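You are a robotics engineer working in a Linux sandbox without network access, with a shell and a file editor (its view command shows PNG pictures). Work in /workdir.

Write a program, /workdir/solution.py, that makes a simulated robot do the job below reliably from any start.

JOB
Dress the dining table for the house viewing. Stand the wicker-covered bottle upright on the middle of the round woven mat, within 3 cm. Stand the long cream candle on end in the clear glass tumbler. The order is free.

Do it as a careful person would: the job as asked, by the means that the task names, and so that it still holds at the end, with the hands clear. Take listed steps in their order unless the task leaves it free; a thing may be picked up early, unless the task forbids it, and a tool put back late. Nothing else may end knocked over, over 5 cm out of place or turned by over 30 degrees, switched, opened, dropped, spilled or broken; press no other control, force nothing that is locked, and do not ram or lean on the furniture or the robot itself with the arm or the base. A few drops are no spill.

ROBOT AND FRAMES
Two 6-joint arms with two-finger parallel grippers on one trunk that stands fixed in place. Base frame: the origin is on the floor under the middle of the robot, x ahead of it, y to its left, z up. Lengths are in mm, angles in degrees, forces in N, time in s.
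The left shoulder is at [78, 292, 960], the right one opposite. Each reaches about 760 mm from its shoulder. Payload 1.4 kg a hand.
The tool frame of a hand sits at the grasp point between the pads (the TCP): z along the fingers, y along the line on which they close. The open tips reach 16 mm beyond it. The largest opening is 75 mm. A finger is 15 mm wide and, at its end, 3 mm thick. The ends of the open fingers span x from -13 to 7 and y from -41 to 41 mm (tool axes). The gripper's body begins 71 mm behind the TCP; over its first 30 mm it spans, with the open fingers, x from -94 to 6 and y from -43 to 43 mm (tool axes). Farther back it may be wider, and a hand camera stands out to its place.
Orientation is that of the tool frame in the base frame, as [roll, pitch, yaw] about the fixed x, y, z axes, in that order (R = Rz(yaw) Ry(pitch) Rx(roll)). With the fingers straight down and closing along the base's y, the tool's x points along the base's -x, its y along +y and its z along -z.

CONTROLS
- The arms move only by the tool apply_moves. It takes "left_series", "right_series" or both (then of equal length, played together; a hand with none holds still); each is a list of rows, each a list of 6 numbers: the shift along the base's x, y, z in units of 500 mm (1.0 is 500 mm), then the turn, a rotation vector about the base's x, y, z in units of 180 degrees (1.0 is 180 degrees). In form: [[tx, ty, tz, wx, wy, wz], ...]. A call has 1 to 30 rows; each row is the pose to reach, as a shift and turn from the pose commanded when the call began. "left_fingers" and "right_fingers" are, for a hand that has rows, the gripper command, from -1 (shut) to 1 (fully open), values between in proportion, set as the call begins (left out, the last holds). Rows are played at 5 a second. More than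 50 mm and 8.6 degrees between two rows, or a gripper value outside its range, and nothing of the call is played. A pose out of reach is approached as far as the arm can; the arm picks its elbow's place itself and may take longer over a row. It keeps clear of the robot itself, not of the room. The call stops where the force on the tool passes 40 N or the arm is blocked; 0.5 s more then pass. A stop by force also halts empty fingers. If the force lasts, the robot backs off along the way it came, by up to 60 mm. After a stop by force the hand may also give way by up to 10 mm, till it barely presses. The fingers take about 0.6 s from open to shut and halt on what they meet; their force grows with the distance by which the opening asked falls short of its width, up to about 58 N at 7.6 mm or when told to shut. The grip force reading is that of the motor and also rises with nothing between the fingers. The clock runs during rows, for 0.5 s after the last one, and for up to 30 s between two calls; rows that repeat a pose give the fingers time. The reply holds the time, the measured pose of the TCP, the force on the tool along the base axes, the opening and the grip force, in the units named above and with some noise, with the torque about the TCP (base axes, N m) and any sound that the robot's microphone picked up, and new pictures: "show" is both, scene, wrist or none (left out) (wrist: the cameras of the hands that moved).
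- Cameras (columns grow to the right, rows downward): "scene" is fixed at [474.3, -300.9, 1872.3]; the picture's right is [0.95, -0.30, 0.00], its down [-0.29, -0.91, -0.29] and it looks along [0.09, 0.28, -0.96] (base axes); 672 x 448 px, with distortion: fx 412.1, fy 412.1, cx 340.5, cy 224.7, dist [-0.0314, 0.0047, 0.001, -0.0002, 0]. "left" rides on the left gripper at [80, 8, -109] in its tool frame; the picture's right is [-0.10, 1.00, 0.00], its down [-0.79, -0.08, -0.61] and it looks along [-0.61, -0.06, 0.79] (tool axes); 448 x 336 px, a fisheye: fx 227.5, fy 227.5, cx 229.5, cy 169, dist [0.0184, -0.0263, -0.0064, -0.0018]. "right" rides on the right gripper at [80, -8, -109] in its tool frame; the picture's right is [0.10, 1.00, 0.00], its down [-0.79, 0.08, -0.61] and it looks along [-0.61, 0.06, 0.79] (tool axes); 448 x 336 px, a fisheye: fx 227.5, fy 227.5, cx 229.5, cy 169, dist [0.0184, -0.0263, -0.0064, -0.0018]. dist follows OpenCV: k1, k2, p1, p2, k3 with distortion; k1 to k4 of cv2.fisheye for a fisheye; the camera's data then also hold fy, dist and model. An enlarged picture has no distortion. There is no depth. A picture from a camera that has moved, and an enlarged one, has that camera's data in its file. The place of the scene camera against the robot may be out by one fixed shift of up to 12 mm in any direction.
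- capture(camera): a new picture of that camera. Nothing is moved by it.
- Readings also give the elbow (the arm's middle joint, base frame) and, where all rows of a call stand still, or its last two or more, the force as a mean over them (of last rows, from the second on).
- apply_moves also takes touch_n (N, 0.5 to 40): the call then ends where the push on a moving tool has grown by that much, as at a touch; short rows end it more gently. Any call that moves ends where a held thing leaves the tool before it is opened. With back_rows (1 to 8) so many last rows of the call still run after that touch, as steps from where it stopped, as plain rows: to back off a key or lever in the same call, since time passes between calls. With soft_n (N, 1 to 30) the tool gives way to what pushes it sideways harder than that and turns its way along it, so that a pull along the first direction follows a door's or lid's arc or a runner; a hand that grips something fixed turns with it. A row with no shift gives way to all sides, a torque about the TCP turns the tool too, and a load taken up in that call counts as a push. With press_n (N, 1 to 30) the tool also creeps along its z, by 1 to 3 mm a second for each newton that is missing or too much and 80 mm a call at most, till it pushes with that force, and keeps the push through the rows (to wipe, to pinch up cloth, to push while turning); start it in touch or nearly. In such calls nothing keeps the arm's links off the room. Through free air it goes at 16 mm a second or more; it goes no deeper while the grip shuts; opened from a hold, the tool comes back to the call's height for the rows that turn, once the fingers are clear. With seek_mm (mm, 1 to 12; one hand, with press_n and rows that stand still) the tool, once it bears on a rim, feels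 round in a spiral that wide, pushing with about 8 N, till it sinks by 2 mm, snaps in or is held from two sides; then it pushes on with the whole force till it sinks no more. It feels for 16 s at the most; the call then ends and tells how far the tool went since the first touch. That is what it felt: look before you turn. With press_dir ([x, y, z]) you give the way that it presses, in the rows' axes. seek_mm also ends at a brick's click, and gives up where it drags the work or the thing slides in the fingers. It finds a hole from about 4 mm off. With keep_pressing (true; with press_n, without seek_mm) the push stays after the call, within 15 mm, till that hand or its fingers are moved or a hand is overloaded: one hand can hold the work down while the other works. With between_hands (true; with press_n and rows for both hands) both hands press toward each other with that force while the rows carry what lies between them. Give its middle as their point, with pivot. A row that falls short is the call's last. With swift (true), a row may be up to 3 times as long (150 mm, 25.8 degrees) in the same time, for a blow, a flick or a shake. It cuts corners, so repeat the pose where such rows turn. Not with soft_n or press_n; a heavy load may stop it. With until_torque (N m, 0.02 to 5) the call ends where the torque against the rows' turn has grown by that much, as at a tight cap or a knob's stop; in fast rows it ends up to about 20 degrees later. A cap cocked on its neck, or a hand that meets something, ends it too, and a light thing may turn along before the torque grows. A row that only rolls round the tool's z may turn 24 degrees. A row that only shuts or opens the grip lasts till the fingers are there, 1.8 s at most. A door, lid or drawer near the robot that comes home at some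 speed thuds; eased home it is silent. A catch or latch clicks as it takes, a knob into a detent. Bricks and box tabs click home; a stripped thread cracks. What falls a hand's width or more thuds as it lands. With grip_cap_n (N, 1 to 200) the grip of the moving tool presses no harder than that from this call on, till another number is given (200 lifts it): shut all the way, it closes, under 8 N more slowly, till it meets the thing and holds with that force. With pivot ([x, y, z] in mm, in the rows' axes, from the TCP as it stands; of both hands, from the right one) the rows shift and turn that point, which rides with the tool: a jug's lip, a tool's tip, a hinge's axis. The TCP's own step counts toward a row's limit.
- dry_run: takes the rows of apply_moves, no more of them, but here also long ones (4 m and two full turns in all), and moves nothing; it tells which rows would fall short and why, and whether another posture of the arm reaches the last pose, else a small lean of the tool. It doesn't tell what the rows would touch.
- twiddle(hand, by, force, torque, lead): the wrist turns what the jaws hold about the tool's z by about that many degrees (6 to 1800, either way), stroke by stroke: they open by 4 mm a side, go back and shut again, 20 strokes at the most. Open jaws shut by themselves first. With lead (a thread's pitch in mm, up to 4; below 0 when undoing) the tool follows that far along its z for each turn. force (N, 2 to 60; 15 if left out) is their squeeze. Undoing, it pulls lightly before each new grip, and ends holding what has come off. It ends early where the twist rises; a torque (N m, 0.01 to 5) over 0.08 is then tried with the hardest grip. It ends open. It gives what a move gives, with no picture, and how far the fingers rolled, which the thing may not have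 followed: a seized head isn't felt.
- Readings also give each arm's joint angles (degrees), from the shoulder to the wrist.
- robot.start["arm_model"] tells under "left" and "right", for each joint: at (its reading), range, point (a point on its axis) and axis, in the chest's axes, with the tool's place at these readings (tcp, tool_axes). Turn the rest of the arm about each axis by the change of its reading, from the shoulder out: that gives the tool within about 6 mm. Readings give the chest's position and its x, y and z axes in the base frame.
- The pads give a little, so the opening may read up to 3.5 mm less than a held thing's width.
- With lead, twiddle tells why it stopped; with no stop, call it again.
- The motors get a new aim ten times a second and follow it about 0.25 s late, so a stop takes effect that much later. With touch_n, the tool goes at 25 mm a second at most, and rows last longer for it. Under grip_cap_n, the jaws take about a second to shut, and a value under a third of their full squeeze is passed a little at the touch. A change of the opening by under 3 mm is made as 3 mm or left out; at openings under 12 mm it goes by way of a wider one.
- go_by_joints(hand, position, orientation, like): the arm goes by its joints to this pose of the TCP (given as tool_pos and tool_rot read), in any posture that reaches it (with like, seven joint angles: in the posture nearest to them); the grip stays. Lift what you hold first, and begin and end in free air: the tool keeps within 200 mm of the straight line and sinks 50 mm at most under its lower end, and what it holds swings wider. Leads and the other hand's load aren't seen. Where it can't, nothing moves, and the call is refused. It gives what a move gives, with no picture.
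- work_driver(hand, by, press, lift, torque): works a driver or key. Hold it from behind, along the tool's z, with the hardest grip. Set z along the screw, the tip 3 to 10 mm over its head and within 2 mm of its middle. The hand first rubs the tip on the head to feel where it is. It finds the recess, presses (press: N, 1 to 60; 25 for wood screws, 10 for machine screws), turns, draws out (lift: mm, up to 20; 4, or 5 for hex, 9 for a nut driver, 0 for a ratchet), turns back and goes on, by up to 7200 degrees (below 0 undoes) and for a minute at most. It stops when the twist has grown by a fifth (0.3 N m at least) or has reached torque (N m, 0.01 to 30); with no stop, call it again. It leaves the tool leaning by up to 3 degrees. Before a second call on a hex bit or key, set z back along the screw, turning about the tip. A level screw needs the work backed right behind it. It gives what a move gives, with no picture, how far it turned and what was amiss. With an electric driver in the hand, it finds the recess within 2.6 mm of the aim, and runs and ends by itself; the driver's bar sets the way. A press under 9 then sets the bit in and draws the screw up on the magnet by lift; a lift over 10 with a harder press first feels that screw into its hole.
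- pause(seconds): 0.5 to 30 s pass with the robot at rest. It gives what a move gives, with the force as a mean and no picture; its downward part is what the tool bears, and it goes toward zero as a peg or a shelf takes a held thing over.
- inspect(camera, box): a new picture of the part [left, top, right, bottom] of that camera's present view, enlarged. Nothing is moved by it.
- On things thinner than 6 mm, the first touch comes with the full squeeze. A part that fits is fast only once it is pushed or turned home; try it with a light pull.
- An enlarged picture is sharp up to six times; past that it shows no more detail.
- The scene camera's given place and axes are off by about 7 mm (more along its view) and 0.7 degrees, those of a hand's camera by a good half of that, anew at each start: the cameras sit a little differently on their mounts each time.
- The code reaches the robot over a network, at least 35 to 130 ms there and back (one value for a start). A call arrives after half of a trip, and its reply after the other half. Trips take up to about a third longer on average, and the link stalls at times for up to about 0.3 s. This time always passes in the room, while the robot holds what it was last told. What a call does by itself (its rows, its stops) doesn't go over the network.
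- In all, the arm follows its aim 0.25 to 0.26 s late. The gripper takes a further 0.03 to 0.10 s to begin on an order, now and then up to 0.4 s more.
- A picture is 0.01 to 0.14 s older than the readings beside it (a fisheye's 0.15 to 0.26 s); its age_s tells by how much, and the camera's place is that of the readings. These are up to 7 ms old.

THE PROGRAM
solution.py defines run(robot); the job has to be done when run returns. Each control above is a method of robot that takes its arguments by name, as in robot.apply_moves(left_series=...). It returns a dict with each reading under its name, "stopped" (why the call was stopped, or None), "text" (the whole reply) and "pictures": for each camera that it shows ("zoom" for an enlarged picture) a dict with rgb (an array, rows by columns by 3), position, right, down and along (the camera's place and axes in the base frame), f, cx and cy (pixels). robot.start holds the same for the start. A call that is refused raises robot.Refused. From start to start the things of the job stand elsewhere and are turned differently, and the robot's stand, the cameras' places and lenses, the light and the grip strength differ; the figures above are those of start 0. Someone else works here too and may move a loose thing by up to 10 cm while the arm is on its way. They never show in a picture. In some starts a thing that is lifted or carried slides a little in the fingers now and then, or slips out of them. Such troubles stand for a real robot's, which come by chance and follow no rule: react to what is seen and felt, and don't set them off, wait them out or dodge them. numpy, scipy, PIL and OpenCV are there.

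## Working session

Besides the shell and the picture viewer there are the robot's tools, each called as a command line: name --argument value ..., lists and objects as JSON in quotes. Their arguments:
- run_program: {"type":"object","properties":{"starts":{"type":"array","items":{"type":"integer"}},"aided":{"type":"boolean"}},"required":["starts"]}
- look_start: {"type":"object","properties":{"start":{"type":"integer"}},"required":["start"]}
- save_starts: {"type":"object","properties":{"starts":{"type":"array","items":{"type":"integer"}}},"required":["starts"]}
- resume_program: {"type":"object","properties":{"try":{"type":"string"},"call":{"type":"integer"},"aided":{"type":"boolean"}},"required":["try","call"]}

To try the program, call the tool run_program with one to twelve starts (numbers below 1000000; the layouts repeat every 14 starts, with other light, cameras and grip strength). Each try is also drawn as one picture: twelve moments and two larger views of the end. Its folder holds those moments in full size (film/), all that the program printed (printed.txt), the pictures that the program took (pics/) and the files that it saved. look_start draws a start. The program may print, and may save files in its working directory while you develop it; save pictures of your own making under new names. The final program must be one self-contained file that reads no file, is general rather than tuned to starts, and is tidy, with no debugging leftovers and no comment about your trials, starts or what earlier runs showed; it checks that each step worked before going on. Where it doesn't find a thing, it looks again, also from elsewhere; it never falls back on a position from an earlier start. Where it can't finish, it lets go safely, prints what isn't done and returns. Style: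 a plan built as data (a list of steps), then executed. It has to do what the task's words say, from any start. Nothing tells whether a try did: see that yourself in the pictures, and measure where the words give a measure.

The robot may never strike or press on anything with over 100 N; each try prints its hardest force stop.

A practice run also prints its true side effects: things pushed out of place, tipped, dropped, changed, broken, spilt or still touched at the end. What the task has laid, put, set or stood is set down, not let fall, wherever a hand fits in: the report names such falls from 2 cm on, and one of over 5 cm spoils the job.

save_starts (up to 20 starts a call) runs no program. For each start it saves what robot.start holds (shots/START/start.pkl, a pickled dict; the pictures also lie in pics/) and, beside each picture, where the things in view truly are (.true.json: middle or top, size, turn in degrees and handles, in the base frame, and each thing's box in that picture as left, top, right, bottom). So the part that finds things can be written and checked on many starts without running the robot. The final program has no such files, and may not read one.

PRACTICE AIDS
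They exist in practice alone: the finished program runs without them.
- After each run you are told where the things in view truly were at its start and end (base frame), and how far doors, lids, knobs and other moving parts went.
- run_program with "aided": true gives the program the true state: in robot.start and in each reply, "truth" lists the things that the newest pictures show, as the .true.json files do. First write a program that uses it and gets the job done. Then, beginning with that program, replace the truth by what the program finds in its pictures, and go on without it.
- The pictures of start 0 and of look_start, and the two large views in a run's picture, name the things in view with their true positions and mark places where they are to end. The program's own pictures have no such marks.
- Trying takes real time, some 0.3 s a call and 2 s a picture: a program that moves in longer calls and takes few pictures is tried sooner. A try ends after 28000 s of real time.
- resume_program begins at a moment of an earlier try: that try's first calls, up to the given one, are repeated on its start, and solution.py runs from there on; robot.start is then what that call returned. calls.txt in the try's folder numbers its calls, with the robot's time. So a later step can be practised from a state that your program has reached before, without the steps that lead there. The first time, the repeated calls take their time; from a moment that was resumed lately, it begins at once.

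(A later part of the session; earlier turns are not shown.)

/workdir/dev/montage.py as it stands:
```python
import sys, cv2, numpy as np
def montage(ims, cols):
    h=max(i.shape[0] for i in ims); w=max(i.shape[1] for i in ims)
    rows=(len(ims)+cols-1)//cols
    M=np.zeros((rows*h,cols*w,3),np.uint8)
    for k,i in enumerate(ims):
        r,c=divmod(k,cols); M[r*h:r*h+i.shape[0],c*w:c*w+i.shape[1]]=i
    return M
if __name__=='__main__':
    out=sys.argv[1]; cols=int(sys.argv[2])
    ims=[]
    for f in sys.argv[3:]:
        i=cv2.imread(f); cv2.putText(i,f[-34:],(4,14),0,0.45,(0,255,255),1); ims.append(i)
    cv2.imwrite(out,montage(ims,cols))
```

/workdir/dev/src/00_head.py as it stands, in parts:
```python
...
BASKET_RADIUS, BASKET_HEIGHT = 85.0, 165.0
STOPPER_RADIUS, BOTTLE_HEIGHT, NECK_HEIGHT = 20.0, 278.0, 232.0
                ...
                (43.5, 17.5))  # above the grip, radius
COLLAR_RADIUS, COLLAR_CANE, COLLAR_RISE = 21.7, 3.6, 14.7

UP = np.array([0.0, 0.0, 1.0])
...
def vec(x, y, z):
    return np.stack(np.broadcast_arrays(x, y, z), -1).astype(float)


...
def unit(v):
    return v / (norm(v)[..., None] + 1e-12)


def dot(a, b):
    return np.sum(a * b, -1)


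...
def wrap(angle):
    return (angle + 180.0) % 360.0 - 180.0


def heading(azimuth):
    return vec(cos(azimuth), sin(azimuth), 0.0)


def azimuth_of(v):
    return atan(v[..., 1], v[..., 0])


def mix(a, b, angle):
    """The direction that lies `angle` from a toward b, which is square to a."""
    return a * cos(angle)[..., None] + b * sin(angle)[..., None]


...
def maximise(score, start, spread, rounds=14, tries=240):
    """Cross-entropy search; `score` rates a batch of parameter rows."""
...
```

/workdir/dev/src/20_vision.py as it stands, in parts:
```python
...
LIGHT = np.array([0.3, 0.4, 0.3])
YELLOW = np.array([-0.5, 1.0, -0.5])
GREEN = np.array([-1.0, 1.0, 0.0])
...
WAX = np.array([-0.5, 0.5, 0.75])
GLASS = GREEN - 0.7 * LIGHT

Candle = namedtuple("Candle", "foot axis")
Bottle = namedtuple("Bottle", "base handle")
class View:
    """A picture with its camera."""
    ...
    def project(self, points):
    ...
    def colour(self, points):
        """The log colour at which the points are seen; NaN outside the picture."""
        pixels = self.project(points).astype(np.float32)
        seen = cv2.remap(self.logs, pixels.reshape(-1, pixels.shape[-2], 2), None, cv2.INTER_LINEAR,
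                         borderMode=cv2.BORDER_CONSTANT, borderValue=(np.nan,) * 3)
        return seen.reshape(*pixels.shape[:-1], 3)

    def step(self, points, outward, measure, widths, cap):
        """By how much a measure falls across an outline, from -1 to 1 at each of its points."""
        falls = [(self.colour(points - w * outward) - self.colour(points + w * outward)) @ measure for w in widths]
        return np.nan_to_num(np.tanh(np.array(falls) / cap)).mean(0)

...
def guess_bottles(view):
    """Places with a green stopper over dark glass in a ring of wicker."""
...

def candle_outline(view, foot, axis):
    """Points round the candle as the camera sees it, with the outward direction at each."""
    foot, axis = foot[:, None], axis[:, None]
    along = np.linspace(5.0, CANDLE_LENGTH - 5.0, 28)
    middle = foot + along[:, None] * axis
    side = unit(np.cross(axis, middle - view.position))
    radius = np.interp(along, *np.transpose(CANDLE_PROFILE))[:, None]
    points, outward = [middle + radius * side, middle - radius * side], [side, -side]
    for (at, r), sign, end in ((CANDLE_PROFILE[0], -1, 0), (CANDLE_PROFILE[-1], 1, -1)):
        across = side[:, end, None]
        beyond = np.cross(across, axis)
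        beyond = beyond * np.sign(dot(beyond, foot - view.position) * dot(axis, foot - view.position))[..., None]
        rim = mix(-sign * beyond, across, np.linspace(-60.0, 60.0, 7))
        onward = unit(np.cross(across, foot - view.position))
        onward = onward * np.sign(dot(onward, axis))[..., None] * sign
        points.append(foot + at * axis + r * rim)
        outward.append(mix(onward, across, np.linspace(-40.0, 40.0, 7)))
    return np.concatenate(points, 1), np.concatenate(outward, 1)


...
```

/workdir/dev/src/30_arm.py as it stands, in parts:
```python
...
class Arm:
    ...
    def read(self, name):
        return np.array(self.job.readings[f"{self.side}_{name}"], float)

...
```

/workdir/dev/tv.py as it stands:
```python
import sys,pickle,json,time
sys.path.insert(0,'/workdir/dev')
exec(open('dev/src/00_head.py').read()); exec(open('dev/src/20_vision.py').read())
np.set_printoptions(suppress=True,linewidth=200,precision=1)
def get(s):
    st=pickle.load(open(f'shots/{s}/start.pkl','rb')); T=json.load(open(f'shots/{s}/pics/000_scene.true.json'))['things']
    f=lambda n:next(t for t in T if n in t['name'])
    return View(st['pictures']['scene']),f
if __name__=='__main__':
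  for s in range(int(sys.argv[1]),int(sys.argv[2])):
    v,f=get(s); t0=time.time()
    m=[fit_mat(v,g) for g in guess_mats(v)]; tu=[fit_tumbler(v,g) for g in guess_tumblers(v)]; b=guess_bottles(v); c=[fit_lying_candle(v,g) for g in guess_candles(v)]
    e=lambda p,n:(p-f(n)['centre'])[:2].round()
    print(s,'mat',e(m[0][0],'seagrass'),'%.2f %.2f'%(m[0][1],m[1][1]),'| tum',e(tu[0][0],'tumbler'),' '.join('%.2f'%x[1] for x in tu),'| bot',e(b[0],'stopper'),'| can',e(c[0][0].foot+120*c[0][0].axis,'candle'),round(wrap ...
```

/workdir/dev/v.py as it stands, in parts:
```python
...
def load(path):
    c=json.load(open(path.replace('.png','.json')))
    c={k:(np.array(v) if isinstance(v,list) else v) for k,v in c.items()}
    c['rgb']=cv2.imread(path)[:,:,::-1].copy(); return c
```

View /workdir/dev/m1.png

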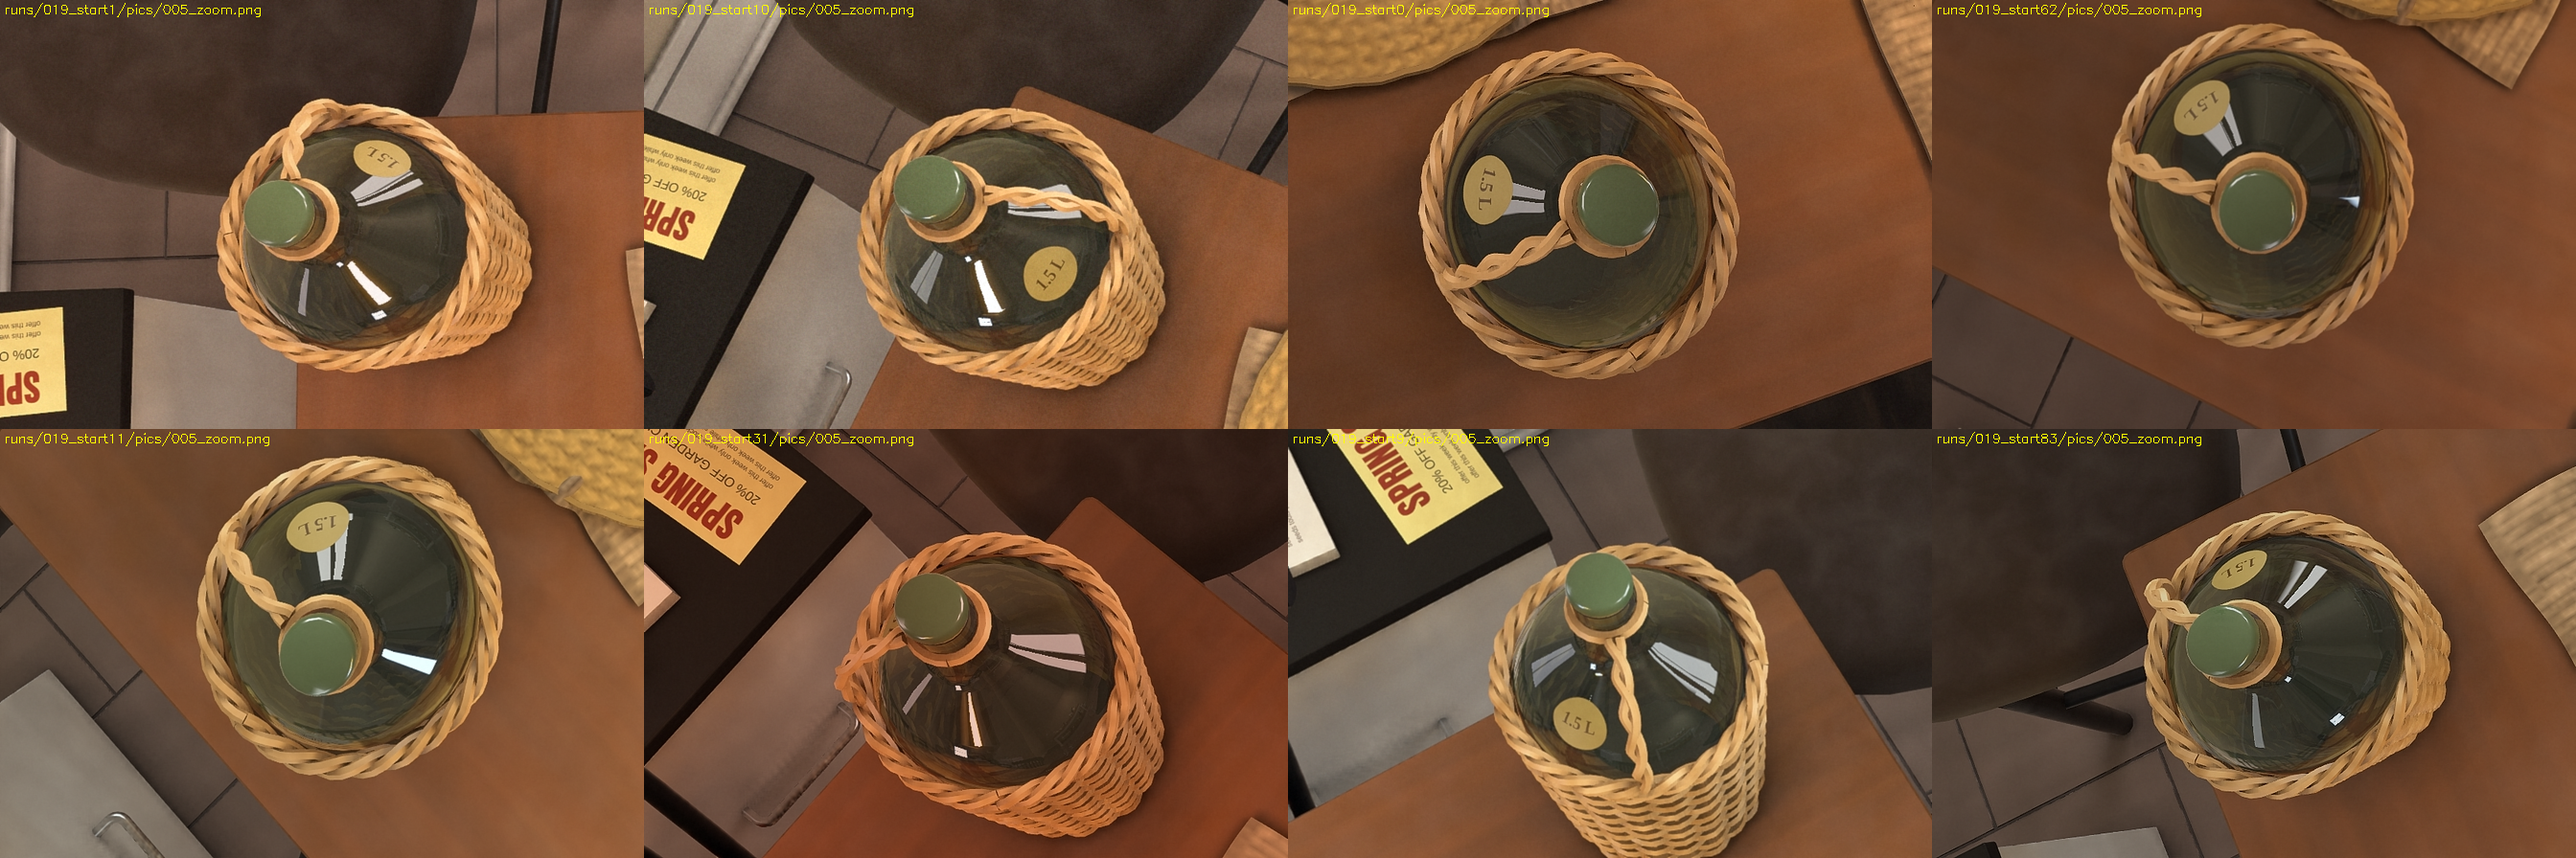

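```bash
cd /workdir; python3 - <<'E'
p='/workdir/dev/src/00_head.py'; s=open(p).read()
s=s.replace("COLLAR_RADIUS, COLLAR_CANE","HANDLE_PATH = ((32, 247), (44, 243), (56, 235), (67, 223), (76, 207), (82, 190))  # from the axis, height\nCOLLAR_RADIUS, COLLAR_CANE")
open(p,'w').write(s)
p='/workdir/dev/src/20_vision.py'; s=open(p).read()
s=s.replace("GLASS = GREEN","WICKER = np.array([1.0, 0.5, -1.0])\nGLASS = GREEN")
s=s.replace('''def candle_outline(''','''def fit_bottle(view, guess):
    """The upright bottle's base and the azimuth of its handle."""
    outward = heading(np.arange(0.0, 360.0, 7.5))

    def score(rows):
        base = vec(rows[:, :1], rows[:, 1:], guess[2])
        stopper = base + (BOTTLE_HEIGHT - 6) * UP + STOPPER_RADIUS * outward
        basket = base + (BASKET_HEIGHT + 5) * UP + (BASKET_RADIUS - 12) * outward
        return (0.7 * view.step(stopper, outward, GREEN, (1.5, 4), 0.15)
                + 0.3 * view.step(basket, outward, -WICKER, (7,), 0.5)).mean(-1)

    (x, y), quality = maximise(score, guess[:2], [5, 5], 8, 100)
    base = vec(x, y, guess[2])
    azimuths = np.arange(0.0, 360.0, 3.0)
    reach, height = np.transpose(HANDLE_PATH)
    path = base + reach[:, None] * heading(azimuths)[:, None] + height[:, None] * UP
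    side = unit(np.cross(np.gradient(path, axis=1), path - view.position))
    cane = np.mean([view.colour(path + w * side) for w in (-2, 2)], 0) @ WICKER
    beside = np.maximum(*[view.colour(path + w * side) @ WICKER for w in (-11, 11)])
    label = base + 55 * heading(azimuths - 43)[:, None] + 190 * UP + 8 * heading(np.arange(0.0, 360.0, 60.0))
    seen = np.tanh((cane - beside) / 0.5).mean(-1) + 0.5 * np.tanh(view.colour(label) @ YELLOW / 0.3).mean(-1)
    return Bottle(base, azimuths[np.argmax(np.nan_to_num(seen))]), quality


def candle_outline(''')
open(p,'w').write(s)
E
cat > dev/t.py <<'E'
exec(open('dev/tv.py').read().split("if __name__")[0])
import glob; from v import load
for s in (1,10,0,62,11,31,9,83):
    v0,t=get(s); g=guess_bottles(v0)[0]; v=View(load(f'runs/019_start{s}/pics/005_zoom.png'))
    b,q=fit_bottle(v,g); b0,q0=fit_bottle(v0,g); print(s,b.base-b0.base,b.base[:2]-t('stopper')['centre'][:2],wrap(b.handle-t('demi')['yaw']+90),'%.2f %.2f'%(q,q0))
E_=[];Q=[];F=[]
for s in range(100):
    v0,t=get(s); G=guess_bottles(v0); b,q=fit_bottle(v0,G[0]); E_.append(wrap(b.handle-t('demi')['yaw']+90)); Q.append(q); F.append(max(fit_bottle(v0,g)[1] for g in G[1:]))
print(np.array(E_)); print(np.sort(Q)[:10]*100,np.sort(F)[-10:]*100)
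E
python3 dev/t.py
```

```text
1 [ 0.5 -0.3  0. ] [11.3 -8.8] 9.0 0.89 0.78
10 [0.6 0.4 0. ] [-8.7 -2. ] 10.0 0.89 0.79
0 [-1. -1.  0.] [-9.9 14.2] 9.0 0.84 0.72
62 [ 1.3 -0.3  0. ] [-2.8  4.2] 9.0 0.85 0.60
11 [2.  0.2 0. ] [  2.2 -15.9] 12.0 0.85 0.67
31 [0.5 0.2 0. ] [ 15.6 -12.4] 13.0 0.91 0.74
9 [-0.2 -0.5  0. ] [-18.8  -7.7] 10.0 0.88 0.67
83 [ 0.5 -0.1  0. ] [ 1.  -1.3] 12.0 0.85 0.76
[  9.   9.   9.  10.  17.  12. 168.   7.  12.  10.  10.  12.   7.   9. 132.   9.   9.  10.  11.  12. 174.   4.   6.  10.  10.   9.  10.  12. 165.  12.  12.  10.  17.  12.  12.  10.  12.  10.  10.
  12.  10.   9.  12. 168.   9.  16.  11.   9.   9.  10.   3.  10.  10.  12.  10. 153.   6.  15.   9.  11.  11.  12.  12.   4.  15.  10.  10.  15.   7.   9.   9.   9.   6.  16.  11.  12.  12.   7.
   0.  10.  10.  12.  10.   9.  12.   9.  12.  10.  11.   9.  12.   7.  12.   7.  13.  12.  10.   9.  12.   9.]
[52.5 57.  57.2 58.6 59.6 59.7 60.2 60.8 61.  61.2] [32.3 33.2 33.3 34.1 34.3 34.4 34.7 34.8 35.7 36.9]
```

```bash
cd /workdir; cat > dev/t.py <<'E'
exec(open('dev/tv.py').read().split("if __name__")[0])
from montage import montage
ims=[]
for s in (6,14,20,28,43,55,78,50):
    v,t=get(s); b,q=fit_bottle(v,guess_bottles(v)[0]); c=v.project(b.base+190*UP); S=7
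    im=cv2.warpAffine(v.rgb[:,:,::-1].copy(),np.array([[S,0,200-S*c[0]],[0,S,200-S*c[1]]]),(400,400),flags=cv2.INTER_CUBIC)
    reach,height=np.transpose(HANDLE_PATH)
    for a,col in ((b.handle,(0,0,255)),(t('demi')['yaw']-80,(255,0,0))):
        for p in (v.project(np.vstack([b.base+reach[:,None]*heading(a)+height[:,None]*UP,b.base+55*heading(a-43)+190*UP]))-c)*S+200: cv2.circle(im,(int(p[0]),int(p[1])),2,col,-1)
    ims.append(im)
cv2.imwrite('dev/m1.png',montage(ims,4))
E
python3 dev/t.py
```

```text
(no output)
```

View /workdir/dev/m1.png

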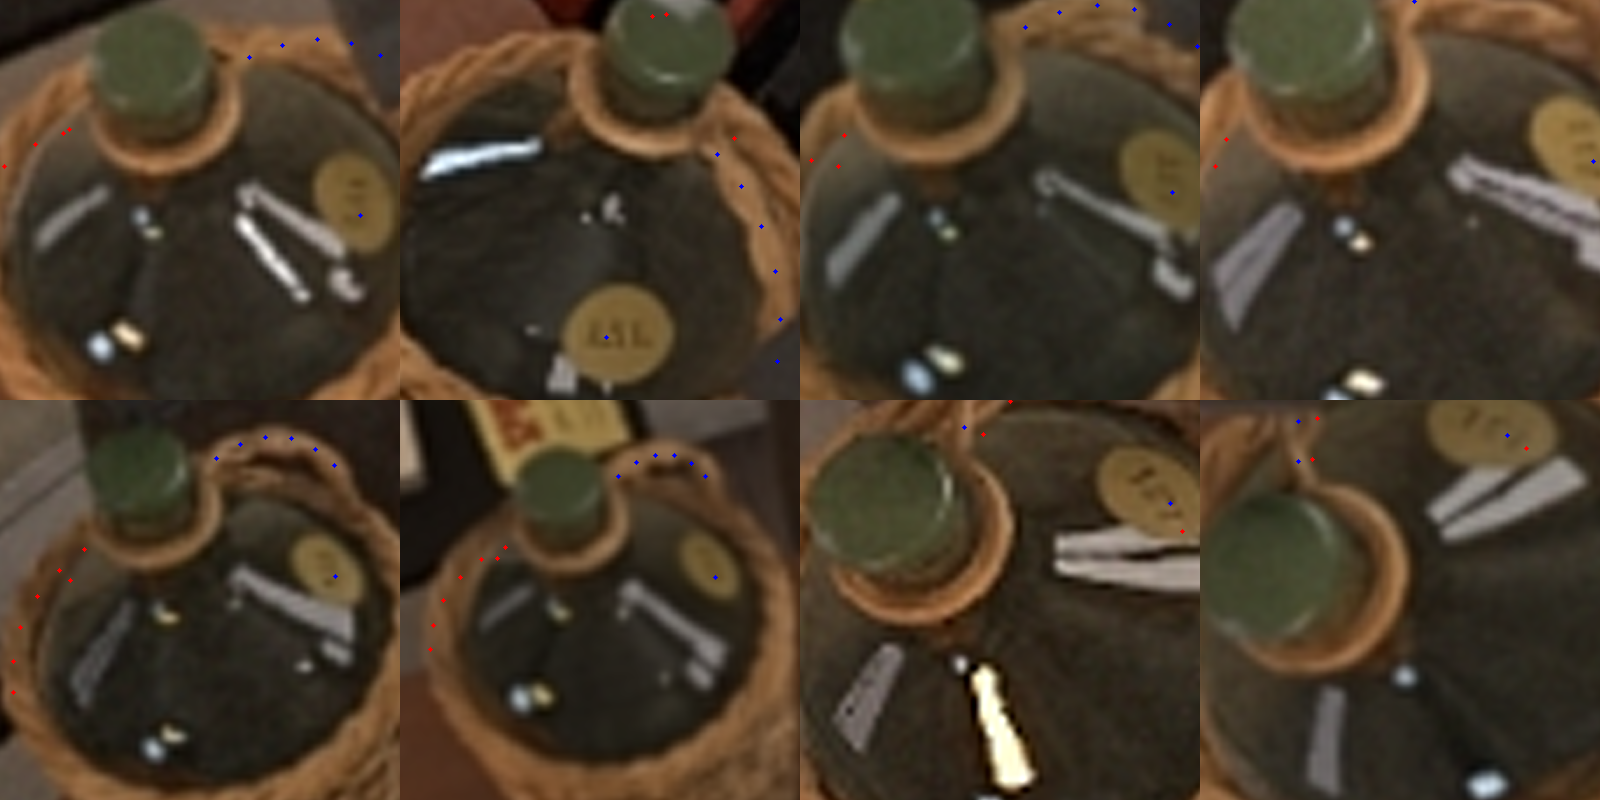

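```bash
cd /workdir; python3 - <<'E'
p='/workdir/dev/src/00_head.py'; s=open(p).read()
s=s.replace("COLLAR_RADIUS, COLLAR_CANE","LABEL_TURN, LABEL_PLACE, LABEL_RADIUS = -46.0, (51.0, 194.0), 16.0  # from the handle; as above\nCOLLAR_RADIUS, COLLAR_CANE")
open(p,'w').write(s)
p='/workdir/dev/src/20_vision.py'; s=open(p).read()
i=s.index('    azimuths = np.arange(0.0, 360.0, 3.0)'); j=s.index('def candle_outline')
s=s[:i]+'''    return Bottle(base, handle_azimuth(view, base)), quality


def handle_azimuth(view, base):
    """Which way the handle points, told by its cane and by the round label next to it."""
    azimuths = np.arange(0.0, 360.0, 3.0)[:, None]
    reach, height = np.transpose(HANDLE_PATH)
    path = base + reach[:, None] * heading(azimuths) + height[:, None] * UP
    side = unit(np.cross(np.gradient(path, axis=1), path - view.position))
    cane = np.mean([view.colour(path + w * side) for w in (-2, 2)], 0) @ WICKER
    beside = np.maximum(*[view.colour(path + w * side) @ WICKER for w in (-11, 11)])
    out = heading(azimuths + LABEL_TURN)
    label = base + LABEL_PLACE[0] * out + LABEL_PLACE[1] * UP
    outward = mix(mix(out, -UP, 35.0), np.cross(UP, out), np.arange(0.0, 360.0, 22.5))
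    edge = view.step(label + LABEL_RADIUS * outward, outward, WICKER, (5,), 0.6)
    facing = np.clip(dot(mix(UP, out, 35.0), unit(view.position - label))[:, 0] / 0.3 - 1.5, 0, 1)
    seen = np.nan_to_num(np.tanh((cane - beside) / 0.5)).mean(-1) + 2 * facing * (edge.mean(-1) - 0.4)
    return azimuths[np.argmax(seen), 0]


'''+s[j:]
open(p,'w').write(s)
E
cat > dev/t.py <<'E'
exec(open('dev/tv.py').read().split("if __name__")[0])
import glob; from v import load
for s in (1,10,0,62,11,31,9,83):
    v0,t=get(s); g=guess_bottles(v0)[0]; v=View(load(f'runs/019_start{s}/pics/005_zoom.png'))
    b,q=fit_bottle(v,g); print(wrap(b.handle-t('demi')['yaw']+90),end=' ')
E_=[]
for s in range(100):
    v0,t=get(s); G=guess_bottles(v0); b,q=fit_bottle(v0,G[0]); E_.append(wrap(b.handle-t('demi')['yaw']+90))
print(np.array(E_))
E
python3 dev/t.py
cat > dev/t2.py <<'E'
exec(open('dev/tv.py').read().split("if __name__")[0])
import glob; from v import load; from montage import montage
ims=[]
for f in ('001_left','002_left'):
    v=View(load(f'runs/014_start9/pics/{f}.png')); u=heading(-176.); g=Candle(np.array([493,290,759.])-120*u,u)
    mid=g.foot+117*u; across=np.cross(UP,u)
    def pose(rows):
        axis=mix(heading(azimuth_of(u)+rows[:,3]),UP,rows[:,4]); return mid+rows[:,:3]@np.array([u,across,UP])-117*axis,axis
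    def score(rows,w=(1,2.5)): return view_step(rows,w)-0.0003*rows[:,4]**2
    view_step=lambda rows,w: v.step(*candle_outline(v,*pose(rows)),WAX,w,0.4).mean(-1)
    r=maximise(lambda r:score(r,(3,7)),np.zeros(5),[20,12,12,5,3],10)[0]
    r,q=maximise(score,r,[8,2,6,1,2],14); print(r,q)
    im=v.rgb[:,:,::-1].copy(); im=cv2.resize(im,None,fx=2,fy=2,interpolation=cv2.INTER_CUBIC)
    for p in v.project(candle_outline(v,*pose(r[None]))[0][0])*2+0.5: cv2.circle(im,(int(p[0]*16),int(p[1]*16)),20,(0,0,255),-1,cv2.LINE_AA,4)
    ims.append(im)
for f,foot in (('008_zoom',(531,404,864)),('013_zoom',(535,402,785)),('030_zoom',(535,402,762))):
    v=View(load(f'runs/014_start9/pics/{f}.png')); foot=np.array(foot,float)
    def pose(rows):
        F=foot+vec(rows[:,0],rows[:,1],0); return F,unit(vec(rows[:,2]-rows[:,0],rows[:,3]-rows[:,1],234))
    sc=lambda rows,w=(0.8,2): v.step(*candle_outline(v,*pose(rows)),LIGHT+1.5*YELLOW,w,0.4).mean(-1)
    r=maximise(lambda r:sc(r,(3,7)),np.zeros(4),[15,15,20,20],12)[0]
    r,q=maximise(sc,r,[3,3,3,3],14); print(r,q,pose(r[None])[1]*100)
    im=v.rgb[:,:,::-1].copy(); c=v.project(foot+117*UP+[-14,2,0]); S=3
    im=cv2.warpAffine(im,np.array([[S,0,400-S*c[0]],[0,S,336-S*c[1]]]),(896,672),flags=cv2.INTER_CUBIC)
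    for p in (v.project(candle_outline(v,*pose(r[None]))[0][0])-c)*S+[400,336]: cv2.circle(im,(int(p[0]*16),int(p[1]*16)),20,(0,0,255),-1,cv2.LINE_AA,4)
    ims.append(im)
cv2.imwrite('dev/m1.png',montage(ims,3))
E
python3 dev/t2.py
```

```text
15.0 13.0 15.0 12.0 15.0 13.0 10.0 15.0 [ 12.  12.   9.  10.  17.  15.  15.  10.  18.  10.  13.  12. -41.  12.  15.   9.  15.   7.  11.  12. 174.   4.  15.  10.  13.  15.  10.  15.  12.  15.  15.  10.  17.  12.  12.  10.  15.  10.  10.
  15. -44.  12.  12. 168.  15.  16.  11.   9.  12.  10.   3.  10.  13.  12.  13. 153.   9.  18.  15.   8.  14.  12.  12.   4.  15.  10.  13.  15. -29.  12.  12.  12.   9.  19.  11.  15.  15.   7.
 147.  10.  13.  12.  10.  12.  12.  12.  15.  10.  11.  12.  15.  10.  15. -50.  13.  12. -35.  12.  15.  15.]
[-24.4  -1.1  34.   -0.3  11.1] 0.79080179650717
[-14.2   1.   18.1  -0.3   2.3] 0.6988552804222903
[-16.4   7.5  -1.1 -24.4] 0.8332382140468313 [[  6.5 -13.5  98.9]]
[-21.3  34.6  -7.5  10.5] 0.7295106557629879 [[  5.9 -10.2  99.3]]
[-12.1   4.1 -10.    9.3] 0.8185774518563406 [[  0.9   2.2 100. ]]
```

View /workdir/dev/m1.png

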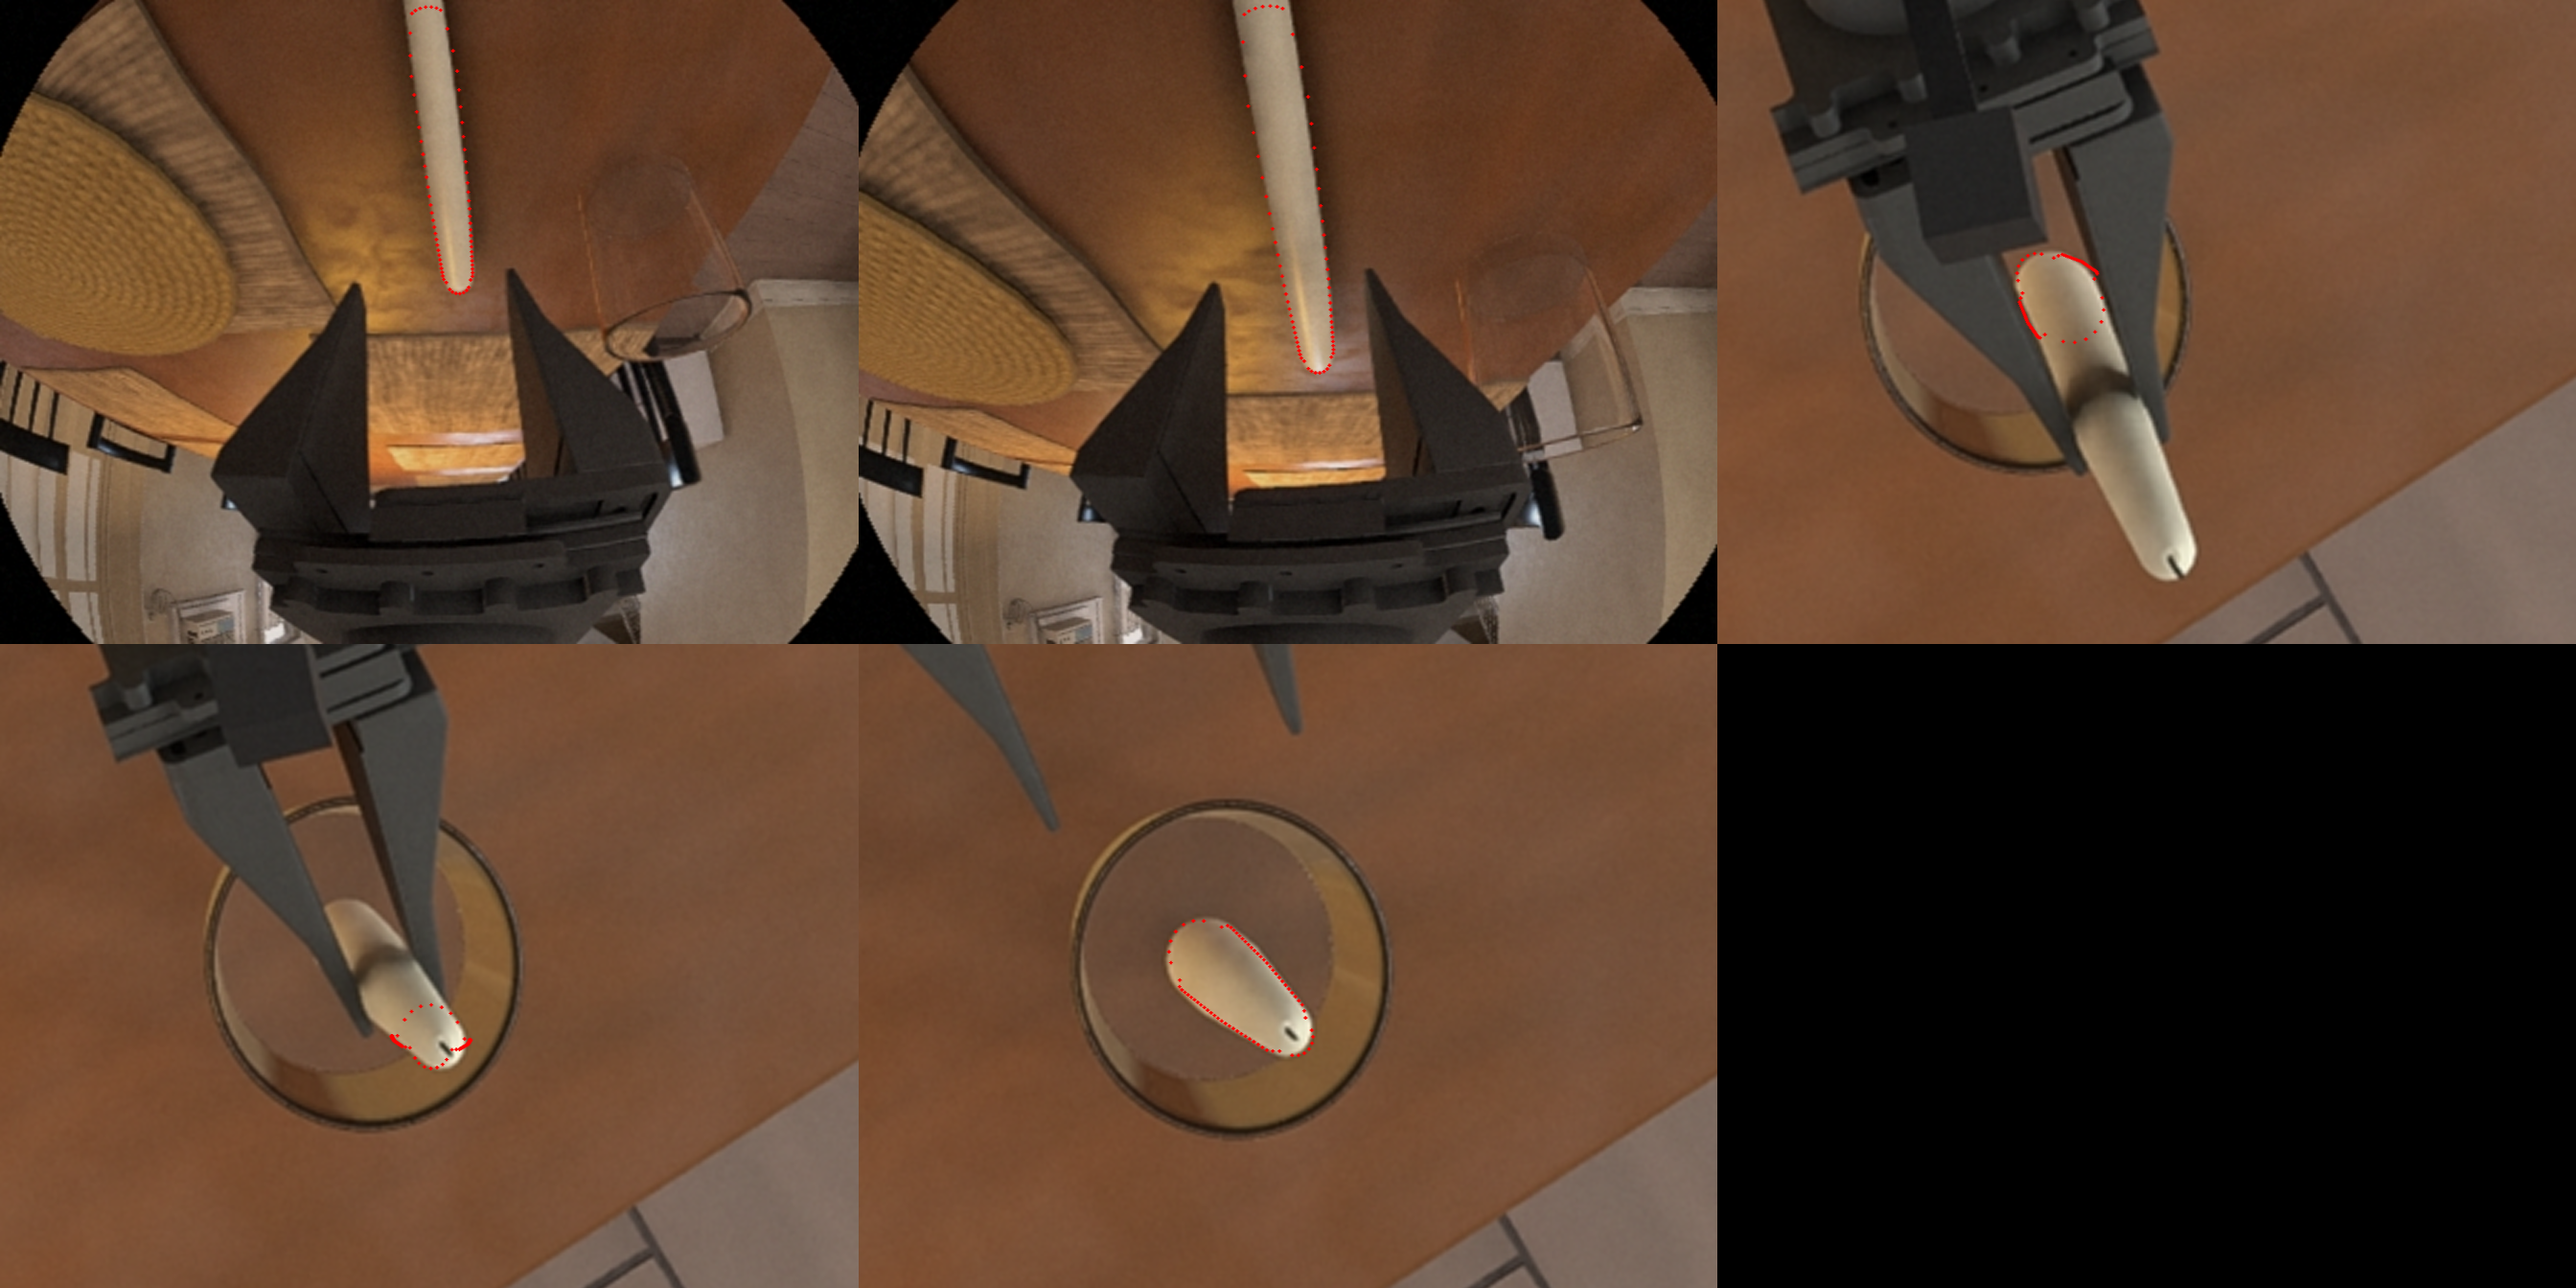

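```bash
cd /workdir; cat > dev/t.py <<'E'
exec(open('dev/tv.py').read().split("if __name__")[0])
import glob; from v import load
D=[]
for s in (1,10,0,62,11,31,9,83):
    v0,t=get(s); g=guess_bottles(v0)[0]; v=View(load(f'runs/019_start{s}/pics/005_zoom.png'))
    D.append((v,fit_bottle(v,g)[0].base,t('demi')['yaw']-90))
def sc(rows):
    tot=0
    for v,base,h in D:
        out=heading(h+rows[:,:1]); label=base+rows[:,1:2,None]*out+rows[:,2:3,None]*UP
        o=mix(mix(out,-UP,rows[:,3:4]),np.cross(UP,out),np.arange(0,360,15.))
        tot=tot+v.step(label+rows[:,4:5,None]*o,o,WICKER,(1.5,4),0.6).mean(-1)
    return tot/len(D)
print(maximise(sc,[-36,51,194,35,16],[5,4,5,6,1],20))
for r,z in HANDLE_PATH:
    def sc(rows):
        tot=0
        for v,base,h in D:
            out=heading(h+rows[:,:1]); P=base+rows[:,1:2,None]*out+rows[:,2:3,None]*UP
            side=np.cross(UP,out)
            tot=tot+np.tanh((np.mean([v.colour(P+w*side) for w in (-3,0,3)],0)@WICKER-np.maximum(v.colour(P+10*side)@WICKER,v.colour(P-10*side)@WICKER))[:,0]/0.8)
        return tot/len(D)-0.01*(rows[:,1]-r)**2
    print(r,z,maximise(sc,[10,r,z],[4,1,6],12))
E
python3 dev/t.py
```

```text
(array([-28. ,  53.7, 189.3,  47.5,  18. ]), 0.6687150801245698)
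32 247 (array([ 12.4,  31.4, 247.9]), 0.5795656023231328)
44 243 (array([  9.5,  43.5, 238.5]), 0.5428917162339265)
56 235 (array([ 11.3,  56.2, 240.3]), 0.44340800966050536)
67 223 (array([  8.4,  66.3, 225.9]), 0.4476145952937573)
76 207 (array([  9.6,  76.2, 202.3]), 0.3701308948642986)
82 190 (array([  7.4,  81.3, 204.6]), 0.3371685243769909)
```

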